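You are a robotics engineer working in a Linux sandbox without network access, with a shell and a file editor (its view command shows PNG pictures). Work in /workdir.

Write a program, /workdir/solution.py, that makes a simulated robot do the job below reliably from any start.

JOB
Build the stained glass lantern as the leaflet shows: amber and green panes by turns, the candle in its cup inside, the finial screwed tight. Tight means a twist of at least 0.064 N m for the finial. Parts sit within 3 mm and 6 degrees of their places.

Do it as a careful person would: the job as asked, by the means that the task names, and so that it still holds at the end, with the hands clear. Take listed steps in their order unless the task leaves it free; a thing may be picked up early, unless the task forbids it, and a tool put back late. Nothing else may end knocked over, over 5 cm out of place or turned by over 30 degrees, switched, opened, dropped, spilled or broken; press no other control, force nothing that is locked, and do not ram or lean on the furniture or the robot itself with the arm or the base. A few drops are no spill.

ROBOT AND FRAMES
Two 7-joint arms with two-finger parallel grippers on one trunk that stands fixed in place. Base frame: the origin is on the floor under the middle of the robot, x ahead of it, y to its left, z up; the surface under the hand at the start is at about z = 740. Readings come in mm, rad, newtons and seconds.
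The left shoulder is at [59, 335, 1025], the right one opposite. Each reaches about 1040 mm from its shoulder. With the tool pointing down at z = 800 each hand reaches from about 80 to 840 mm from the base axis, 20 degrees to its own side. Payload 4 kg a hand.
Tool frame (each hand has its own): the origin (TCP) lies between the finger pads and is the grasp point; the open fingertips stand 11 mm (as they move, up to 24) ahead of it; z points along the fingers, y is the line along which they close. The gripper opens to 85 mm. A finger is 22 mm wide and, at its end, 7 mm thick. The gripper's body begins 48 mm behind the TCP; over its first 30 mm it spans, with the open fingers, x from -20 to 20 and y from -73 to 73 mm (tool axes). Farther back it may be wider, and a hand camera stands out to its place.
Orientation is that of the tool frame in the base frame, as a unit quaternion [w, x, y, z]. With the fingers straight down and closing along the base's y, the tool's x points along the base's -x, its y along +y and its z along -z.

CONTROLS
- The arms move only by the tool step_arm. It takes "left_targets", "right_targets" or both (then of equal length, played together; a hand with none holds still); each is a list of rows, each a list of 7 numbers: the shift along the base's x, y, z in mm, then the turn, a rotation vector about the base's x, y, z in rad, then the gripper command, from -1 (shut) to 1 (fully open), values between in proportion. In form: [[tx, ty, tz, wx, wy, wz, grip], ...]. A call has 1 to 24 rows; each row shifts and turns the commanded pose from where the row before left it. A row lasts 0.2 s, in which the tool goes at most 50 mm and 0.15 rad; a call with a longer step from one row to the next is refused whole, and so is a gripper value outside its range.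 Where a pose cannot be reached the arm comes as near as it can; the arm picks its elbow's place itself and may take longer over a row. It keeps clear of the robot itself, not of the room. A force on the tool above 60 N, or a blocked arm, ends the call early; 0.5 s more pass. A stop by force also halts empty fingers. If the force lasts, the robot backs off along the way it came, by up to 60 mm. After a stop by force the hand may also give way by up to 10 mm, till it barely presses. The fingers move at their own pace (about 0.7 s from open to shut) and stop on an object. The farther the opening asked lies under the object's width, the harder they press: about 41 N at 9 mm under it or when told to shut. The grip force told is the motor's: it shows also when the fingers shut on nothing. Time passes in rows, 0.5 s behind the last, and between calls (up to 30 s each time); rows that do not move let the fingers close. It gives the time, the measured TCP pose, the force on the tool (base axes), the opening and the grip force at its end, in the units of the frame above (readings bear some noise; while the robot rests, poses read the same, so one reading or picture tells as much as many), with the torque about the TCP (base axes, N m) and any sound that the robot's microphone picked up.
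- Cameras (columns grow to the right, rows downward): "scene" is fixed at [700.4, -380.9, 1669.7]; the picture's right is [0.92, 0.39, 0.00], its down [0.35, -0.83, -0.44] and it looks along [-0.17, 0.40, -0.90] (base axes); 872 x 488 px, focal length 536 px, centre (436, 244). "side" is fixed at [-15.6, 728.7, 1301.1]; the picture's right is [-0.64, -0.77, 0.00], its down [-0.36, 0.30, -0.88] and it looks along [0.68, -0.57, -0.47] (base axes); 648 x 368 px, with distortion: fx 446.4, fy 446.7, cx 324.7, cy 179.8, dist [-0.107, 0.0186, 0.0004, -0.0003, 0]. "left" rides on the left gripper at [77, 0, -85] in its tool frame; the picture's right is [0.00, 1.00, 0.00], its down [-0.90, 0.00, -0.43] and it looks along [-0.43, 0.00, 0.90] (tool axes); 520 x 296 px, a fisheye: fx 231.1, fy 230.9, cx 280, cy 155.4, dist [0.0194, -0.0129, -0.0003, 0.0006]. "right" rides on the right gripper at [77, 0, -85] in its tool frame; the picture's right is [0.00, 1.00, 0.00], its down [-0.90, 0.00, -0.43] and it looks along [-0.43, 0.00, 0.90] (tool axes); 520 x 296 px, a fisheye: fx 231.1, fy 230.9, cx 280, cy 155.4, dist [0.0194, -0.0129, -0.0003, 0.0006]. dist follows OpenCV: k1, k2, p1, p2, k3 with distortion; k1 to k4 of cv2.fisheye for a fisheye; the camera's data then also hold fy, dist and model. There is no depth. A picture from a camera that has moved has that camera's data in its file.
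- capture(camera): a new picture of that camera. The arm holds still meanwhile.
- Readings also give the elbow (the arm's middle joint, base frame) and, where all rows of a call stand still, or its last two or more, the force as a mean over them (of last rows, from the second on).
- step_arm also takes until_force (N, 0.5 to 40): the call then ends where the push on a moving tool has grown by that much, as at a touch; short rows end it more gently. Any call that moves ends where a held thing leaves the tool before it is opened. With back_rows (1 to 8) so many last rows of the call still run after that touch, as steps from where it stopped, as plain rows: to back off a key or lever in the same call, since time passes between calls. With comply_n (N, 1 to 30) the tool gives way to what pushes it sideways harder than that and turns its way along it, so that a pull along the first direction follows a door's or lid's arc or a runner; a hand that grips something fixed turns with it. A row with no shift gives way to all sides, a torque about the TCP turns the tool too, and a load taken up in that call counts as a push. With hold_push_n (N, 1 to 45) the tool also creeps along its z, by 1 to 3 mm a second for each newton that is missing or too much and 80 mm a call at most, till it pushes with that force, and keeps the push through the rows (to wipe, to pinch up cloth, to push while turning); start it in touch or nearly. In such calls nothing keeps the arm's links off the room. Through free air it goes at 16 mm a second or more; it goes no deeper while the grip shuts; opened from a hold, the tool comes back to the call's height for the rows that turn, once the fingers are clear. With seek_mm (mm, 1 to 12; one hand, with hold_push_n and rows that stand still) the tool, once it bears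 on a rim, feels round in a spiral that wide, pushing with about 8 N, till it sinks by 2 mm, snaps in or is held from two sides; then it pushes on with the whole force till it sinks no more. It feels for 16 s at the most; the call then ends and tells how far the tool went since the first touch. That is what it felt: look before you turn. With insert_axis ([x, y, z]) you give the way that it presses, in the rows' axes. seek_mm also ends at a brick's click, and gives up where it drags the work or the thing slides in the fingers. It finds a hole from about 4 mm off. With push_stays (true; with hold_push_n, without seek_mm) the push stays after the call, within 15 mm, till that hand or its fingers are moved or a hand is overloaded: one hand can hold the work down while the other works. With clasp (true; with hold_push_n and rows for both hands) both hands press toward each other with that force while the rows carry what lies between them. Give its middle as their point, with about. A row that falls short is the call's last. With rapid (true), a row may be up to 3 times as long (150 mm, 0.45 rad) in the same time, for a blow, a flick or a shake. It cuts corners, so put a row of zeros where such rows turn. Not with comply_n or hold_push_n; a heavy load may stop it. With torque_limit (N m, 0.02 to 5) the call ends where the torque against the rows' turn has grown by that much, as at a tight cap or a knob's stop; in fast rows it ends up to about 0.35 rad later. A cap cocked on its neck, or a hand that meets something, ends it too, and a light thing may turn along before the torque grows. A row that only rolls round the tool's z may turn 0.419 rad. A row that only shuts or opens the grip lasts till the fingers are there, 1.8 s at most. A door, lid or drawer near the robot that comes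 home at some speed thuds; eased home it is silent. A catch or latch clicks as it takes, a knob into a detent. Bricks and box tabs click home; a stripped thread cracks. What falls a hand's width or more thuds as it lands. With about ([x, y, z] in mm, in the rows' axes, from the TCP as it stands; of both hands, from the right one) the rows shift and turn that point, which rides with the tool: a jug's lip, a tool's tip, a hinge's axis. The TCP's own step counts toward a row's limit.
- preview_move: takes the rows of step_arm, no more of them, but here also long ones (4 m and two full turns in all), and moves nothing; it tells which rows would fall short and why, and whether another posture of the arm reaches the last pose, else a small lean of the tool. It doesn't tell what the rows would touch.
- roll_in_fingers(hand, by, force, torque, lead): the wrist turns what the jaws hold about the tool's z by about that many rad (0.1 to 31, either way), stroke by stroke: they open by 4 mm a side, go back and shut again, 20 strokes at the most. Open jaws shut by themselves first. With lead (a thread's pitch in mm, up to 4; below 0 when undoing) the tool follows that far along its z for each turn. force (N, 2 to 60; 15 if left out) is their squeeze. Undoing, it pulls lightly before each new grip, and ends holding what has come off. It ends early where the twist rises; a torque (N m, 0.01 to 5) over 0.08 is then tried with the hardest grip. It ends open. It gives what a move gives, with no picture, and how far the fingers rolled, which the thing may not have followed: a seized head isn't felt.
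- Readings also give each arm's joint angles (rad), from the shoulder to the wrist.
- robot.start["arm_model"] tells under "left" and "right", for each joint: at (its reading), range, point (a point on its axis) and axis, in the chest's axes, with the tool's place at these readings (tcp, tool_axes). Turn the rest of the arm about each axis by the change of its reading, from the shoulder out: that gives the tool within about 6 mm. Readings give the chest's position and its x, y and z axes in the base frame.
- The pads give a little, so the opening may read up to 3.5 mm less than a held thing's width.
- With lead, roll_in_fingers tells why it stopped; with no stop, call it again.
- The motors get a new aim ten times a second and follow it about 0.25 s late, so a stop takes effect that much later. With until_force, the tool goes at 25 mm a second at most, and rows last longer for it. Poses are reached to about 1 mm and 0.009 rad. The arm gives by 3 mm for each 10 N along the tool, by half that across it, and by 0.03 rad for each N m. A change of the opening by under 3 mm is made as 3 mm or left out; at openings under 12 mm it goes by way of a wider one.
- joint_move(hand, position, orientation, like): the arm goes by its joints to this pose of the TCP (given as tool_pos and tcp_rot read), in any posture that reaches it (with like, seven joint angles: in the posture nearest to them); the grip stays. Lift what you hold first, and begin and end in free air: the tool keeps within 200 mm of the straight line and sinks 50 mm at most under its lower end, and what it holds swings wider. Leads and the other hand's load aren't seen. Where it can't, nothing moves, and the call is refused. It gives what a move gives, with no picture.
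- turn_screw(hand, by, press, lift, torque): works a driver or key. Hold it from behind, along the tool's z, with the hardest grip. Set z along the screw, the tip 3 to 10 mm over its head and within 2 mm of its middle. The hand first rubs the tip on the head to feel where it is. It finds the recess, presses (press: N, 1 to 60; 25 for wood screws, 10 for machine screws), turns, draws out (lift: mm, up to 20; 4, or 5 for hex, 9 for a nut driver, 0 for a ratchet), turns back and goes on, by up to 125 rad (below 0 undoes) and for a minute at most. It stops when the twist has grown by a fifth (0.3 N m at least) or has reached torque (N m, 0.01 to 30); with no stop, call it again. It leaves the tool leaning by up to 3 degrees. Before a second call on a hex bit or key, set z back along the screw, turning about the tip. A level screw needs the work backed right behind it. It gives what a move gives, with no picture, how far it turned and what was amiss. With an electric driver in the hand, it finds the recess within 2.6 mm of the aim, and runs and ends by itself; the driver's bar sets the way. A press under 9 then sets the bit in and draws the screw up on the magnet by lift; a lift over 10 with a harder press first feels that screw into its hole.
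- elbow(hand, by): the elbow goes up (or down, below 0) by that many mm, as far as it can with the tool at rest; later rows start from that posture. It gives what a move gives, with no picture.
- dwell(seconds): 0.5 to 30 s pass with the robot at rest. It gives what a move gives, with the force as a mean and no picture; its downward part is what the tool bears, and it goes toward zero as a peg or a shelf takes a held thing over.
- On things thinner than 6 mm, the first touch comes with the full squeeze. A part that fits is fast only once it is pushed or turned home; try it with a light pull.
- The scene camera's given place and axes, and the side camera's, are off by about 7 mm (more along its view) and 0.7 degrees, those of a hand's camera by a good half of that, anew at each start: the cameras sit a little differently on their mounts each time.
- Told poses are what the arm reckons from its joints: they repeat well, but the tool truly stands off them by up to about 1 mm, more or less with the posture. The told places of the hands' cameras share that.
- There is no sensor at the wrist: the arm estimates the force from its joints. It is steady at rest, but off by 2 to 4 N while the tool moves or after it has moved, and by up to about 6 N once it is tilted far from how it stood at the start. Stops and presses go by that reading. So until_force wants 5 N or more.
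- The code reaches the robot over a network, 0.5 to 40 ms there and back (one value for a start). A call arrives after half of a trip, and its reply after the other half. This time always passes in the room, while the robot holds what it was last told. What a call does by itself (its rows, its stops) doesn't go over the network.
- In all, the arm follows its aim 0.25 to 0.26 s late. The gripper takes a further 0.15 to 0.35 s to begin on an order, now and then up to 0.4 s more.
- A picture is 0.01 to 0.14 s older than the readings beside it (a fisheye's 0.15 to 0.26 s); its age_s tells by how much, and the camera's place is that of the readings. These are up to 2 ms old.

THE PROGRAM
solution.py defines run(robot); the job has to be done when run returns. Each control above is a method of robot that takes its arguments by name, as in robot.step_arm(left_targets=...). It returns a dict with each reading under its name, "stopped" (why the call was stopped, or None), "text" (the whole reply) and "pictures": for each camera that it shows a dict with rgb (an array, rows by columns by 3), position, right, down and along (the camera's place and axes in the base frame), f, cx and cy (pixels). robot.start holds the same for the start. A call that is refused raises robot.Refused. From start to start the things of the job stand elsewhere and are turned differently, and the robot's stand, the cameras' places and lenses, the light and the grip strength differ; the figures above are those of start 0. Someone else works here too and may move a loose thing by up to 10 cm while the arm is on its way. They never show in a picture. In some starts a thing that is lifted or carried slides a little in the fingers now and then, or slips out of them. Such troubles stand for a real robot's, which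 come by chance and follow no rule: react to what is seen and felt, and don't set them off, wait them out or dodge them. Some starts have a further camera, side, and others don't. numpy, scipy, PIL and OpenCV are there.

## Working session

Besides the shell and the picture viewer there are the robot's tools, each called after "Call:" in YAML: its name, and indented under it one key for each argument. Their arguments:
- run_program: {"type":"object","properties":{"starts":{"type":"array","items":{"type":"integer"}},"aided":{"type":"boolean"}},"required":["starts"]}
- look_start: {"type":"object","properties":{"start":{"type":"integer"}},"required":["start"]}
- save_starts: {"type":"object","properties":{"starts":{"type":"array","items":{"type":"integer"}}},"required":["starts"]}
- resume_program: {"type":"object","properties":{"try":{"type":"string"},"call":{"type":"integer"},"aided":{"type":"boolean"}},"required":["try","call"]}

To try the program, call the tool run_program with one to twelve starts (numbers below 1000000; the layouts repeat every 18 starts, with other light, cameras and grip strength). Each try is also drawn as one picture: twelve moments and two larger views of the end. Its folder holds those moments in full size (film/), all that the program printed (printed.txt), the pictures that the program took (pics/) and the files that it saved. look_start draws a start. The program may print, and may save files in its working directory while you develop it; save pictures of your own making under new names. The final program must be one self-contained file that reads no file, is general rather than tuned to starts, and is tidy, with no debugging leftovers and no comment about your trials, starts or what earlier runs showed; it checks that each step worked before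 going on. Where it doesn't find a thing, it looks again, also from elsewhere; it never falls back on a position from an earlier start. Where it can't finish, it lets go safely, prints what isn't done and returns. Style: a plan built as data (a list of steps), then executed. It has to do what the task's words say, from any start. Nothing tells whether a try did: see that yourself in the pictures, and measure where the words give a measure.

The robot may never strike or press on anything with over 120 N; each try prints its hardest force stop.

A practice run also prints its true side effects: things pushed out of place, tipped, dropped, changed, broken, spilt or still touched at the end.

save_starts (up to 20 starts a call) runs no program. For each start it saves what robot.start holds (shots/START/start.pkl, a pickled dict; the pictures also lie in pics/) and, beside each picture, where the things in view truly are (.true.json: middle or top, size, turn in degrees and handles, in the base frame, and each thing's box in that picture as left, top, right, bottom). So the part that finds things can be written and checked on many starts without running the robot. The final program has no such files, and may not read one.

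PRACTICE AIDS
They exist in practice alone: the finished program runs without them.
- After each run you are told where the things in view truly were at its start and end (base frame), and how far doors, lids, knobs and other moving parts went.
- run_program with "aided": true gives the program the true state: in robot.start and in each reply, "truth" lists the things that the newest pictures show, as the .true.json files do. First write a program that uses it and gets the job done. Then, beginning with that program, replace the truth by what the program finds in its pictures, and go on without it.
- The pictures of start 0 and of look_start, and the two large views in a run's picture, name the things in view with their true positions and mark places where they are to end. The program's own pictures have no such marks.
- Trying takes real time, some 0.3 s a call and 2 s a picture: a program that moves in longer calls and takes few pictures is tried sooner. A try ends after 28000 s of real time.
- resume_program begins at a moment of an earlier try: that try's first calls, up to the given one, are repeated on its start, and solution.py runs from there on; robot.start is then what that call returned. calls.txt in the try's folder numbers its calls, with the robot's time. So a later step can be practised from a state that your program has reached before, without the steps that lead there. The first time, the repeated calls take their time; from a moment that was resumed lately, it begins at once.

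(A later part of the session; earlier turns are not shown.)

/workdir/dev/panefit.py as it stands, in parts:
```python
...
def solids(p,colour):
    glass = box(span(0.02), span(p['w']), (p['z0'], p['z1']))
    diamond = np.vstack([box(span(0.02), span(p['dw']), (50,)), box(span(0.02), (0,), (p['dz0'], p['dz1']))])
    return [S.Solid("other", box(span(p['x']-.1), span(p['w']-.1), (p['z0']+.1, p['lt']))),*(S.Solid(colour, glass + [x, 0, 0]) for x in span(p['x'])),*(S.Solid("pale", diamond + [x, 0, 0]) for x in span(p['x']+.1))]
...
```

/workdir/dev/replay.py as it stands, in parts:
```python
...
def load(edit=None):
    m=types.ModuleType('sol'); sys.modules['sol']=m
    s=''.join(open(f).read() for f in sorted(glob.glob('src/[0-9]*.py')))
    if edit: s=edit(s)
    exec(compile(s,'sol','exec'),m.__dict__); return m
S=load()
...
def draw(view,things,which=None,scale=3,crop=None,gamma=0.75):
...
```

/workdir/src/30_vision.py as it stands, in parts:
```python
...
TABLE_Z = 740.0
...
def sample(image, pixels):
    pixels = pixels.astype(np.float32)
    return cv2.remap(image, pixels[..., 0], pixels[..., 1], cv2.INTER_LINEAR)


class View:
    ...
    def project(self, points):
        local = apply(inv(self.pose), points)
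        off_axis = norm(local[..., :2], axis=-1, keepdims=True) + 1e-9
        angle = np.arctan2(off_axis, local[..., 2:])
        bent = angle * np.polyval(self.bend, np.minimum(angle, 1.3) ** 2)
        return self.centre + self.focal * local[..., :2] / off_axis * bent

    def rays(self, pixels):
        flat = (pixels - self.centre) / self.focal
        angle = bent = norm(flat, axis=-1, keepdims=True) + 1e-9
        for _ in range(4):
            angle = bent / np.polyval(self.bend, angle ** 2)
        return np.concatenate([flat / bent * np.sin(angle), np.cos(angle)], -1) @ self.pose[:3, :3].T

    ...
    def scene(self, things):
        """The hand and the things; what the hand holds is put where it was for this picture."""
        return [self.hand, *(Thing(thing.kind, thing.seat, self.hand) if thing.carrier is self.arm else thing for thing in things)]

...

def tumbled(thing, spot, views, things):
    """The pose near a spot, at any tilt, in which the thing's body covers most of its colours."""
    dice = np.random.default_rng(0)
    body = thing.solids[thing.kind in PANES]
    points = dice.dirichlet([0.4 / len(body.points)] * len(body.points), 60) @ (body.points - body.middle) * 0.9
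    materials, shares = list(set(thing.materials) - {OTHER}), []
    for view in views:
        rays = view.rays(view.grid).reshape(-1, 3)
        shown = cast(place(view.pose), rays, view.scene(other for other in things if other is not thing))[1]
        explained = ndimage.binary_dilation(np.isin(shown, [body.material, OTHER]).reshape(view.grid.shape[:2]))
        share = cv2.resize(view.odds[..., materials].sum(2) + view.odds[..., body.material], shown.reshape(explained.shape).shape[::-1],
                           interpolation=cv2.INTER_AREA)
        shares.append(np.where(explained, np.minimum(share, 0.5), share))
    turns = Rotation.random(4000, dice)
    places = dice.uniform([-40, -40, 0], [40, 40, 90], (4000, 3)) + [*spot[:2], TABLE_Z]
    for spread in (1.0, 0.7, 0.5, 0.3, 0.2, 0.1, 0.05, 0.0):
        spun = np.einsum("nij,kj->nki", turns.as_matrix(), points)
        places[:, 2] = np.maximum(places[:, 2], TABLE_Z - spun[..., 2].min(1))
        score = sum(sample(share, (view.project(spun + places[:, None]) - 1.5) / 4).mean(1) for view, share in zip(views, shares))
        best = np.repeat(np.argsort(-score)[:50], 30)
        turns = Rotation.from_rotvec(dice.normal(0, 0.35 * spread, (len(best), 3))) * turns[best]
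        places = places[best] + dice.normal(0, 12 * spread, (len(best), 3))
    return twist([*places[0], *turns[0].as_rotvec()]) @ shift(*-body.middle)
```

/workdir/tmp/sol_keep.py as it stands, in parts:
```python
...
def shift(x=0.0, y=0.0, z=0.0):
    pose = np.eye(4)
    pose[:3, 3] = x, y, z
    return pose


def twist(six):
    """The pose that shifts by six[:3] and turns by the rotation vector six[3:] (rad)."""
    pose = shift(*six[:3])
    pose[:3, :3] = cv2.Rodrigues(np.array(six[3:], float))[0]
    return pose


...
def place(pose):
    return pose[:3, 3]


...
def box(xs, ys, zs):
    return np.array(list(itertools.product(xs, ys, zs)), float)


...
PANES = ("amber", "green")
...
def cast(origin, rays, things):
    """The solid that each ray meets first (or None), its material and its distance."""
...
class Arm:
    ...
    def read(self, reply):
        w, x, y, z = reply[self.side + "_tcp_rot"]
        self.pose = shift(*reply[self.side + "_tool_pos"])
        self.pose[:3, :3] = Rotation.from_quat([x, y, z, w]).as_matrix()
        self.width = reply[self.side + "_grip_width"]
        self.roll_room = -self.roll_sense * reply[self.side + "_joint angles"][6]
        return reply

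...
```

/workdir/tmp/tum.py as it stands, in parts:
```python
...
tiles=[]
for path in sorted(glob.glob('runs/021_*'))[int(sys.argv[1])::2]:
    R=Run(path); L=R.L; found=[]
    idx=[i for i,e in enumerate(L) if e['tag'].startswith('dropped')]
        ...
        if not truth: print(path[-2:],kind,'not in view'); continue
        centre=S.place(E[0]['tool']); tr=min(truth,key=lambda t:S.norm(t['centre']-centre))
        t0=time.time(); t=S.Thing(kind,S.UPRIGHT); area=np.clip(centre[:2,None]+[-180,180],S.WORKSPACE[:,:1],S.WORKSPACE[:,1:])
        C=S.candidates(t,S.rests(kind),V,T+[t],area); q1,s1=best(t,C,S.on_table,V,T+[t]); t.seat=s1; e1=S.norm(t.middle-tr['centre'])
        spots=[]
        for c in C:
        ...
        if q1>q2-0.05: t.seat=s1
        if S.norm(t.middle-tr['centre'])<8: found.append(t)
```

```bash
cd /workdir && python - <<'E'
p='/workdir/src/30_vision.py'; s=open(p).read()
a=s.index('def tumbled(')
s=s[:a]+'''def tumbled(thing, views, things, area, seed):
    """A pose in the area, at any tilt, in which the thing's body covers much of its colour and little else."""
    dice = np.random.default_rng(seed)
    body = thing.solids[thing.kind in PANES]
    points = dice.dirichlet([0.5 / len(body.points)] * len(body.points), 80) @ (body.points - body.middle)
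    shares = []
    for view in views:
        others = view.scene(other for other in things if other is not thing)
        expected = cast(place(view.pose), view.rays(view.grid).reshape(-1, 3), others)[1].reshape(view.grid.shape[:2])
        share = sample(cv2.blur(np.minimum(3 * view.odds[..., body.material], 1), (4, 4)), view.grid)
        share = cv2.morphologyEx(share, cv2.MORPH_CLOSE, np.ones((5, 5))) - 0.4
        shares.append(np.where(ndimage.binary_dilation(expected == body.material), np.minimum(share, 0), share))
    grid = box(*(np.arange(low, high, 8) for low, high in area), TABLE_Z + np.arange(2, 130, 8))
    score = sum(sample(share, (view.project(grid.reshape(-1, 16, 3)) - 1.5) / 4) for view, share in zip(views, shares))
    places = np.repeat(grid[np.argsort(-score.ravel())[:200]], 20, axis=0)
    turns = Rotation.random(len(places), dice)
    for spread in (1.0, 1.0, 0.7, 0.5, 0.3, 0.2, 0.1, 0.05, 0.0):
        spun, score = np.einsum("nij,kj->nki", turns.as_matrix(), points), 0
        places[:, 2] = np.maximum(places[:, 2], TABLE_Z - spun[..., 2].min(1))
        for view, share in zip(views, shares):
            pixels = view.project(spun + places[:, None])
            centred = pixels - pixels.mean(1, keepdims=True)
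            size = np.abs(np.linalg.det(centred.transpose(0, 2, 1) @ centred)) ** 0.5
            score += size * sample(share, (pixels - 1.5) / 4).mean(1)
        best = np.repeat(np.argsort(-score)[:50], 30)
        turns = Rotation.from_rotvec(dice.normal(0, 0.3 * spread, (len(best), 3))) * turns[best]
        places = places[best] + dice.normal(0, 8 * spread, (len(best), 3))
    return twist([*places[0], *turns[0].as_rotvec()]) @ shift(*-body.middle)
'''
open(p,'w').write(s)
p='/workdir/tmp/tum.py'; s=open(p).read()
a=s.index("        spots=[]"); b=s.index("        q2,s2=")
s=s[:a]+"        starts=[S.tumbled(t,V,T,area,k) for k in range(3)]\n"+s[b:]
s=s.replace("tr=min(truth,key=lambda t:S.norm(t['centre']-centre))","old=[t for e in L[i-1:i] for t in e['truth']]; truth=[t for t in truth if not any(S.norm(np.subtract(t['centre'],o['centre']))<5 and abs(o['tilt']-t['tilt'])<5 and o['tilt']>9 for o in prev)] or truth; tr=min(truth,key=lambda t:S.norm(t['centre']-centre)); prev+=[t for e in E for t in e['truth']]")
s=s.replace("found=[]","found=[]; prev=[]")
s=s.replace("if S.norm(t.middle-tr['centre'])<8: found.append(t)","""if max(q1,q2)>0.5: found.append(t)
        if q1<0.85 and kind!='cup':
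            v=V[2]; c=v.project(np.array(tr['centre'])); x0=int(np.clip(c[0]-60,0,400)); y0=int(np.clip(c[1]-60,0,176))
            im=draw(v,T+[t],[t],scale=2,crop=(x0,y0,x0+120,y0+120)); cv2.putText(im,f'{path[-2:]} {i} {q2:.2f}',(3,14),0,.5,(255,255,0)); tiles.append(im)
pickle.dump(tiles,open(f'tmp/t{sys.argv[1]}.pkl','wb'))""")
open(p,'w').write(s)
E
cat > tmp/tiles.py <<'E'
import pickle,numpy as np,cv2
t=sum((pickle.load(open(f'tmp/t{k}.pkl','rb')) for k in(0,1)),[])
while len(t)%6: t.append(0*t[0])
cv2.imwrite('tmp/low.png',np.vstack([np.hstack(t[k:k+6]) for k in range(0,len(t),6)])[...,::-1])
E
python tmp/tum.py 0 > tmp/n0.txt 2>&1 & python tmp/tum.py 1 > tmp/n1.txt 2>&1; wait; cat tmp/n0.txt tmp/n1.txt | grep -v "rest q 0.9\|rest q 0.8[5-9]"; python tmp/tiles.py
```

```text
54 11 cup [482.0, 102.0, 752.0] 0 | rest q 0.72 err 0 | tumbled q 0.77 err 3.5 tilt 7 2s
54 33 amber [602.0, 257.0, 812.0] 38 | rest q 0.19 err 84 | tumbled q 0.91 err 1.6 tilt 37 2s
54 49 green [535.0, -149.0, 760.0] 101 | rest q 0.39 err 31 | tumbled q 0.83 err 1.2 tilt 103 2s
57 30 amber [536.0, 77.0, 770.0] 75 | rest q 0.44 err 28 | tumbled q 0.92 err 1.9 tilt 74 2s
57 37 green [590.0, -193.0, 768.0] 90 | rest q 0.00 err 949 | tumbled q 0.71 err 167.9 tilt 72 1s
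57 47 green [581.0, -118.0, 742.0] 90 | rest q 0.83 err 1 | tumbled q 0.44 err 59.5 tilt 86 2s
60 11 cup [486.0, 118.0, 752.0] 0 | rest q 0.73 err 2 | tumbled q 0.73 err 1.7 tilt 174 2s
60 25 amber [673.0, 242.0, 798.0] 2 | rest q 0.39 err 168 | tumbled q 0.38 err 204.1 tilt 146 2s
60 30 amber [585.0, 20.0, 781.0] 94 | rest q 0.31 err 307 | tumbled q 0.88 err 2.7 tilt 83 2s
60 35 amber [584.0, 4.0, 798.0] 29 | rest q 0.33 err 318 | tumbled q 0.89 err 1.8 tilt 29 2s
60 50 green [626.0, -115.0, 756.0] 87 | rest q 0.73 err 14 | tumbled q 0.38 err 36.3 tilt 121 2s
55 11 cup [583.0, 48.0, 779.0] 89 | rest q 0.00 err 965 | tumbled q 0.89 err 2.1 tilt 92 2s
55 28 amber [548.0, 309.0, 798.0] 0 | rest q 0.00 err 977 | tumbled q 0.32 err 30.5 tilt 18 1s
55 33 amber [548.0, 309.0, 798.0] 0 | rest q 0.00 err 977 | tumbled q 0.55 err 4.2 tilt 176 2s
55 38 green [583.0, -79.0, 783.0] 109 | rest q 0.00 err 940 | tumbled q 0.74 err 3.1 tilt 109 2s
55 43 green [583.0, -163.0, 798.0] 4 | rest q 0.00 err 962 | tumbled q 0.73 err 0.6 tilt 175 2s
55 48 green [583.0, -24.0, 781.0] 94 | rest q 0.00 err 935 | tumbled q 0.88 err 1.6 tilt 94 2s
55 54 roof [659.0, 399.0, 788.0] 8 | rest q 0.49 err 10 | tumbled q 0.35 err 75.9 tilt 55 2s
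58 11 cup [424.0, 258.0, 752.0] 0 | rest q 0.84 err 0 | tumbled q 0.85 err 3.4 tilt 7 2s
58 25 amber [592.0, 279.0, 768.0] 90 | rest q 0.00 err 972 | tumbled q 0.20 err 115.2 tilt 85 2s
58 35 amber [604.0, 371.0, 804.0] 17 | rest q 0.00 err 1035 | tumbled q 0.59 err 131.0 tilt 163 2s
58 43 green [522.0, -19.0, 777.0] 77 | rest q 0.56 err 41 | tumbled q 0.87 err 1.9 tilt 76 2s
62 17 candle [730.0, 78.0, 779.0] 166 | rest q 0.00 err 1053 | tumbled q 0.44 err 143.6 tilt 136 1s
62 38 amber [626.0, -78.0, 769.0] 103 | rest q 0.00 err 957 | tumbled q 0.88 err 1.0 tilt 105 2s
62 43 green [538.0, 6.0, 782.0] 90 | rest q 0.00 err 908 | tumbled q 0.37 err 164.6 tilt 34 2s
62 48 green [566.0, -148.0, 798.0] 2 | rest q 0.00 err 950 | tumbled q 0.70 err 158.8 tilt 88 1s
```

View /workdir/tmp/low.png

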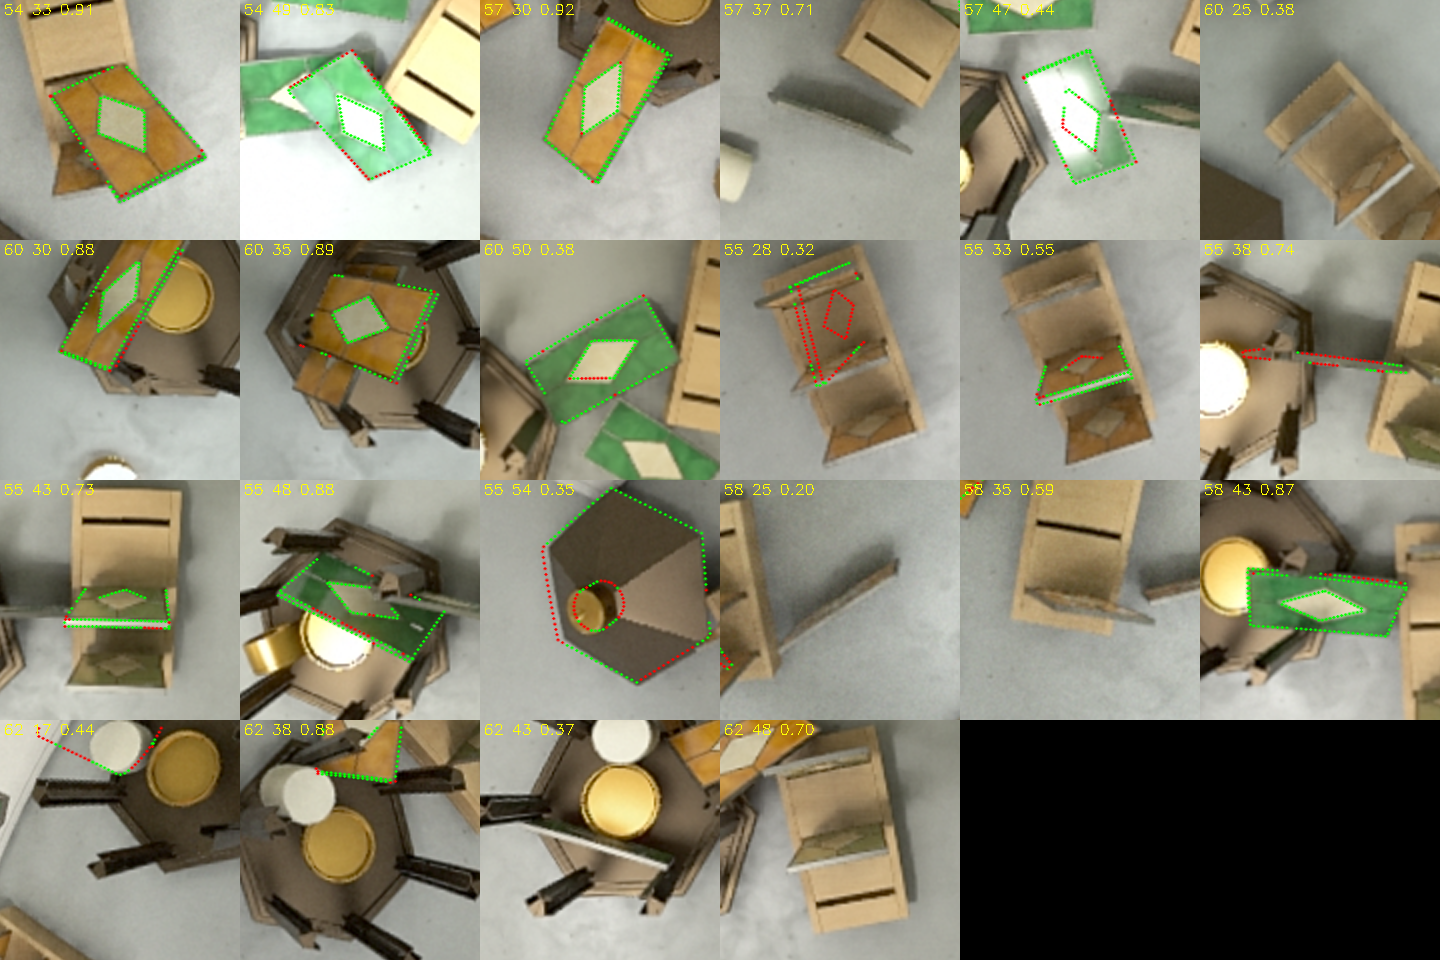

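```bash
cd /workdir; cat build.sh; wc -l src/*; cat src/10_geometry.py src/15_things.py src/20_arm.py
```

```text
#!/bin/bash
# build.sh [hook files...]: concatenates the sources into solution.py
cd /workdir && cat src/[0-9]*.py "$@" > solution.py && python -m py_compile solution.py && python -m pyflakes solution.py 2>/dev/null; wc -l solution.py
   77 src/10_geometry.py
  165 src/15_things.py
  131 src/20_arm.py
  322 src/30_vision.py
  179 src/40_bench.py
  492 src/50_job.py
 1366 total
"""Builds the stained glass lantern: cup, candle, six panes, roof and finial.

Lengths are in mm and angles in degrees unless a name says otherwise. A pose is a 4 x 4 matrix in
the base frame. Each thing has its origin in the middle of its foot, with z along its axis.
"""
import heapq
import itertools

import cv2
import numpy as np
from numpy.linalg import inv, norm
from scipy import ndimage
from scipy.spatial import ConvexHull
from scipy.spatial.transform import Rotation


class Setback(Exception):
    """A step did not work out; it may be tried again."""


# ------------------------------------------------------------------------------------- geometry

def shift(x=0.0, y=0.0, z=0.0):
    pose = np.eye(4)
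    pose[:3, 3] = x, y, z
    return pose


def twist(six):
    """The pose that shifts by six[:3] and turns by the rotation vector six[3:] (rad)."""
    pose = shift(*six[:3])
    pose[:3, :3] = cv2.Rodrigues(np.array(six[3:], float))[0]
    return pose


def turn_x(angle):
    return twist([0, 0, 0, np.radians(angle), 0, 0])


def turn_y(angle):
    return twist([0, 0, 0, 0, np.radians(angle), 0])


def turn_z(angle):
    return twist([0, 0, 0, 0, 0, np.radians(angle)])


def place(pose):
    return pose[:3, 3]


def apply(pose, points):
    return np.asarray(points, float) @ pose[:3, :3].T + pose[:3, 3]


def rotation_vector(pose):
    return Rotation.from_matrix(pose[:3, :3]).as_rotvec()


def bearing(vector):
    return np.degrees(np.arctan2(vector[1], vector[0]))


def wrap(angle, period=360.0):
    return (angle + period / 2) % period - period / 2


def at_height(pose, z):
    return shift(z=z - pose[2, 3]) @ pose


DOWN = turn_y(180)


def pointing_down(x, y, z, yaw):
    """A tool pose with the fingers down; the camera then stands out towards yaw + 180."""
    return shift(x, y, z) @ turn_z(yaw) @ DOWN


# --------------------------------------------------------------------------------------- things

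# The colour of each material as the logarithms of brightness, red/green and blue/green, all relative
# to the table near by: their means, spreads and correlations. "dark" is the frame and the roof,
# "pale" the candle's top and the panes' diamonds, "other" the fingers and the panes' rims.
PALETTE = {
    "table": ((0.0, 0.0, 0.0), (0.08, 0.011, 0.023), (0.0, 0.1, 0.1)),
    "dark": ((-1.18, 0.19, -0.29), (0.4, 0.042, 0.093), (-0.4, 0.6, -0.7)),
    "brass": ((-0.55, 0.31, -0.87), (0.38, 0.094, 0.28), (-0.65, 0.55, -0.85)),
    "wood": ((-0.25, 0.22, -0.35), (0.29, 0.026, 0.05), (-0.3, 0.5, -0.5)),
    "amber": ((-0.66, 0.4, -0.79), (0.33, 0.07, 0.34), (-0.2, 0.3, -0.8)),
    "green": ((-0.83, -0.32, -0.45), (0.3, 0.22, 0.15), (0.1, 0.6, 0.3)),
    "pale": ((0.08, 0.06, -0.12), (0.33, 0.042, 0.087), (-0.7, 0.75, -0.85)),
    "wax": ((-0.11, 0.04, -0.11), (0.28, 0.015, 0.05), (-0.1, 0.6, -0.3)),
    "other": ((-1.1, 0.01, -0.05), (0.5, 0.029, 0.06), (0.1, 0.3, -0.2)),
}
MATERIALS = list(PALETTE)
TABLE, OTHER = MATERIALS.index("table"), MATERIALS.index("other")


class Solid:
    """A convex body of one material."""

    def __init__(self, material, points):
        hull = ConvexHull(points)
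        self.material = MATERIALS.index(material)
        self.points = hull.points[hull.vertices]
        self.planes = np.unique(hull.equations.round(5), axis=0)
        self.middle = self.points.mean(0)
        self.size = norm(self.points - self.middle, axis=1).max()

    def distance(self, origin, rays):
        """How far each ray goes until it meets the solid; infinite where it misses."""
        result = np.full(len(rays), np.inf)
        offset = self.middle - origin
        close = offset @ offset - (rays @ offset) ** 2 < self.size ** 2
        if close.any():
            slope = rays[close] @ self.planes[:, :3].T + 1e-12
            cut = -(self.planes[:, :3] @ origin + self.planes[:, 3]) / slope
            enter, leave = np.where(slope < 0, cut, 0).max(1), np.where(slope > 0, cut, np.inf).min(1)
            result[close] = np.where(enter < leave, enter, np.inf)
        return result


def rings(corners, *profile):
    """The corners of regular polygons, each given as (radius, z)."""
    angles = np.linspace(0, 2 * np.pi, corners, endpoint=False)
    return np.array([[r * np.cos(a), r * np.sin(a), z] for r, z in profile for a in angles])


def box(xs, ys, zs):
    return np.array(list(itertools.product(xs, ys, zs)), float)


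def span(half):
    return -half, half


def frame_solids():
    wing = apply(turn_z(30), box((51, 61), (-24.4,), (14, 114.5)))
    post = np.vstack([wing, wing * [1, -1, 1], box((70.5,), (0,), (14, 114.5))])
    return [Solid("dark", rings(6, (82, 0), (83, 7), (72, 16))),
            Solid("brass", rings(24, (27, 37), (27, 40))),
            *(Solid("dark", apply(turn_z(angle), post)) for angle in range(0, 360, 60))]


def pane_solids(colour):
    glass = box(span(0.02), span(27.6), (0.9, 99.3))
    diamond = np.vstack([box(span(0.02), span(16), (50.9,)), box(span(0.02), (0,), (22.2, 79.6))])
    return [Solid("other", box(span(1.9), span(27.5), (1, 100))),
            *(Solid(colour, glass + [x, 0, 0]) for x in span(2)),
            *(Solid("pale", diamond + [x, 0, 0]) for x in span(2.1))]


def hand_solids(width):
    tip, half = fingertip(width), width / 2
    pad = np.vstack([box(span(9.7), (half - 0.5, half + 6.5), (tip - 1.2, tip - 38)),
                     box(span(5), (half + 15,), (tip - 9.5, tip - 38))])
    links = np.vstack([box(span(19), (half - 2, half + 26), (tip - 38,)), box(span(20), (5, half + 40), (-55,))])
    return [Solid("other", part * [1, side, 1]) for part in (pad, links) for side in (1, -1)]


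SHAPES = {
    "frame": frame_solids(),
    "cup": [Solid("brass", rings(24, (22.4, 0), (22.2, 23.8)))],
    "candle": [Solid("wax", rings(24, (18.6, 0), (18.6, 41.5))), Solid("pale", rings(24, (18.62, 41.4), (18.62, 41.6))),
               Solid("other", rings(6, (0.9, 41.6), (0.9, 49)))],
    "amber": pane_solids("amber"),
    "green": pane_solids("green"),
    "rack": [Solid("wood", box(span(70), span(36), (0, 27.5)))],
    "roof": [Solid("dark", rings(6, (78.5, 0), (82.2, 10.5), (18.5, 44.5))), Solid("brass", rings(24, (16.1, 44), (16.1, 63))),
             Solid("brass", rings(8, (3, 63), (3, 76)))],
    "finial": [Solid("brass", rings(16, (11.8, 0), (11.8, 14))), Solid("brass", rings(8, (6, 14), (6, 20))),
               Solid("brass", rings(16, (6, 19), (12.3, 25.5), (11.2, 32.5), (1.5, 46)))],
}


PANES = ("amber", "green")
UPRIGHT = np.eye(4)
SLOTS = [shift(x, 0, 8) for x in (-48, 0, 48)]      # the seats of the panes in a rack
LYING = {       # a thing on its side, with its middle over the origin and its foot towards x
    kind: shift(z=height) @ turn_y(-90) @ shift(z=-length / 2)
    for kind, height, length in (("cup", 22.4, 24), ("candle", 18.6, 49), ("finial", 12.1, 46), ("amber", 2, 100), ("green", 2, 100))
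}
SYMMETRY = {"frame": 60, "roof": 60, "rack": 180}


def rests(kind):
    """The poses in which a thing may rest on the table, around the origin."""
    if kind in SYMMETRY:
        return [turn_z(angle) for angle in range(0, SYMMETRY[kind], 10)]
    return [UPRIGHT] * (kind not in PANES) + [turn_z(angle) @ LYING[kind] for angle in range(0, 360, 15)]


class Thing:
    """A thing rides on its carrier, which is another thing, an arm or None for the table."""

    def __init__(self, kind, seat=None, carrier=None, solids=None):
        self.kind, self.seat, self.carrier = kind, seat, carrier
        self.solids = solids or SHAPES[kind]
        self.corners = np.vstack([solid.points for solid in self.solids])
        self.materials = list({solid.material for solid in self.solids})

    @property
    def pose(self):
        return self.seat if self.carrier is None else self.carrier.pose @ self.seat

    @pose.setter
    def pose(self, pose):
        self.seat = pose if self.carrier is None else inv(self.carrier.pose) @ pose

    def hand_over(self, carrier):
        pose, self.carrier = self.pose, carrier
        self.pose = pose

    def rides_on(self, other):
        return self.carrier is other or isinstance(self.carrier, Thing) and self.carrier.rides_on(other)

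    @property
    def middle(self):
        return apply(self.pose, [0, 0, self.corners[:, 2].max() / 2])

    @property
    def upright(self):
        return self.pose[2, 2] > 0.7

    @property
    def name(self):
        return self.kind + " pane" * (self.kind in PANES)


def cast(origin, rays, things):
    """The solid that each ray meets first (or None), its material and its distance."""
    solids = np.full(len(rays), None)
    materials, least = np.full(len(rays), TABLE), np.full(len(rays), np.inf)
    for thing in things:
        pose = thing.pose
        start, directions = (origin - place(pose)) @ pose[:3, :3], rays @ pose[:3, :3]
        for solid in thing.solids:
            distance = solid.distance(start, directions)
            nearer = distance < least
            solids[nearer], materials[nearer], least[nearer] = solid, solid.material, distance[nearer]
    return solids, materials, least


# ----------------------------------------------------------------------------------------- arms

ROW_SHIFT = 40.0        # per row in free air
ROW_TURN = 0.14         # rad per row
MAX_ROWS = 24
TOUCH = 6.0             # N


def fingertip(width):
    """How far the fingertips stand ahead of the TCP at this opening."""
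    return np.sqrt(57.2 ** 2 - (width / 2 - 6.1) ** 2) - 33.0


class Arm:
    """One arm with its gripper. Each move starts from the measured pose."""

    def __init__(self, robot, side):
        self.robot, self.side = robot, side
        self.sign = 1 if side == "left" else -1
        model = robot.start["arm_model"][side]
        shoulder, elbow, wrist = np.array(model["point"])[[1, 3, 5]]
        self.shoulder = shoulder @ np.array(robot.start["chest axes"]) + robot.start["chest position"]
        self.length = norm(elbow - shoulder) + norm(wrist - elbow)
        self.hand_length = norm(model["tcp"] - wrist)
        self.roll_sense = np.sign(np.dot(model["axis"][6], model["tool_axes"][2]))
        self.read(robot.start)
        self.grip = min(self.width / 42.5 - 1, 1.0)
        self.mount = np.eye(4)      # correction of the told camera pose
        self.whites = []            # the table's tint in each picture of its camera
        self.held = None            # the thing in its fingers

    def read(self, reply):
        w, x, y, z = reply[self.side + "_tcp_rot"]
        self.pose = shift(*reply[self.side + "_tool_pos"])
        self.pose[:3, :3] = Rotation.from_quat([x, y, z, w]).as_matrix()
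        self.width = reply[self.side + "_grip_width"]
        self.roll_room = -self.roll_sense * reply[self.side + "_joint angles"][6]
        return reply

    def call(self, control, **arguments):
        return self.read(getattr(self.robot, control)(hand=self.side, **arguments))

    def wrist(self, pose):
        """The wrist's middle, seen from the shoulder."""
        return apply(pose, [0, 0, -self.hand_length]) - self.shoulder

    def distance(self, points):
        """How far the points are from the shoulder, seen from above."""
        return norm(points[..., :2] - self.shoulder[:2], axis=-1)

    def within_reach(self, pose):
        """The pose, drawn level towards the shoulder as far as the arm's length demands."""
        wrist = self.wrist(pose)
        most = np.sqrt((self.length - 8) ** 2 - wrist[2] ** 2)
        return shift(*wrist[:2] * min(most / norm(wrist[:2]) - 1, 0)) @ pose

    def course(self, goals, step, turn):
        """Rows along straight lines through the goals, and the last joint's offset (rad) from
        the middle of its range at each. The hand spins the way that keeps this offset least."""
        rows, offsets, start, room = [], [], self.pose, self.roll_room
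        for goal in goals:
            change = goal @ inv(start)
            spin = np.arctan2(change[1, 0] - change[0, 1], change[0, 0] + change[1, 1])
            swing = np.radians(wrap(bearing(self.wrist(goal)) - bearing(self.wrist(start))))
            offset = wrap(room + spin - swing, 2 * np.pi)
            spin, room = offset - room + swing, offset
            lean = rotation_vector(inv(start) @ turn_z(-np.degrees(spin)) @ goal)
            way = place(goal) - place(start)
            count = int(max(norm(way) / step, np.hypot(spin, norm(lean)) / turn)) + 1
            poses = [turn_z(np.degrees(spin * part)) @ start @ twist([0, 0, 0, *lean * part])
                     for part in np.linspace(0, 1, count + 1)]
            rows += [[*way / count, *rotation_vector(b @ inv(a)), self.grip] for a, b in zip(poses, poses[1:])]
            offsets.append(abs(offset))
            start = goal
        return np.array(rows).tolist(), offsets

    def can_pass(self, goals):
        rows, offsets = self.course(goals, step=2000, turn=1.2)
        if max(offsets) > 2.85 or any(norm(self.wrist(goal)) > self.length - 4 for goal in goals):
            return False
        return "every row is in reach" in self.robot.preview_move(**{self.side + "_targets": rows})["text"]

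    def play(self, rows, **options):
        """Plays the rows; returns why they were stopped, or None."""
        for first in range(0, len(rows), MAX_ROWS):
            targets = {self.side + "_targets": rows[first:first + MAX_ROWS]}
            stopped = self.read(self.robot.step_arm(**targets, **options))["stopped"]
            if stopped and "left the tool" in stopped:
                raise Setback(f"something slipped out of the {self.side} hand")
            if stopped:
                return stopped
        return None

    def move(self, *goals, step=ROW_SHIFT):
        """Moves through free air."""
        stopped = self.play(self.course(goals, step, ROW_TURN)[0])
        miss = inv(self.pose) @ goals[-1]
        if stopped or norm(place(miss)) > 12 or norm(rotation_vector(miss)) > 0.06:
            raise Setback(f"the {self.side} hand did not get to its goal ({stopped or 'out of reach'})")

    def settle(self, goal):
        """Moves, and makes up for what the joints' friction left over."""
        self.move(goal)
        for _ in range(2):
            if norm(place(goal) - place(self.pose)) > 0.6:
                self.move(goal)
        if norm(place(goal) - place(self.pose)) > 3:
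            raise Setback(f"the {self.side} hand does not settle at its goal")

    def feel(self, way, step=4.0, force=TOUCH):
        """Shifts the hand slowly by way; returns whether it was stopped by a touch."""
        count, goal = int(norm(way) / step) + 1, place(self.pose) + way
        row = [float(part / count) for part in way] + [0.0, 0.0, 0.0, self.grip]
        if self.play([row] * count, until_force=force):
            return True
        if norm(goal - place(self.pose)) > 12:
            raise Setback(f"the {self.side} hand did not get to its goal")
        return False

    def strain(self, pose):
        """How far (rad) the last joint would be from the middle of its range at this pose."""
        return self.course([pose], step=2000, turn=1.2)[1][0]

    def rest(self):
        self.play([[0.0] * 6 + [self.grip]])

    def jaws(self, width):
        self.grip = float(np.clip(width / 42.5 - 1, -1, 1))
        self.rest()
```

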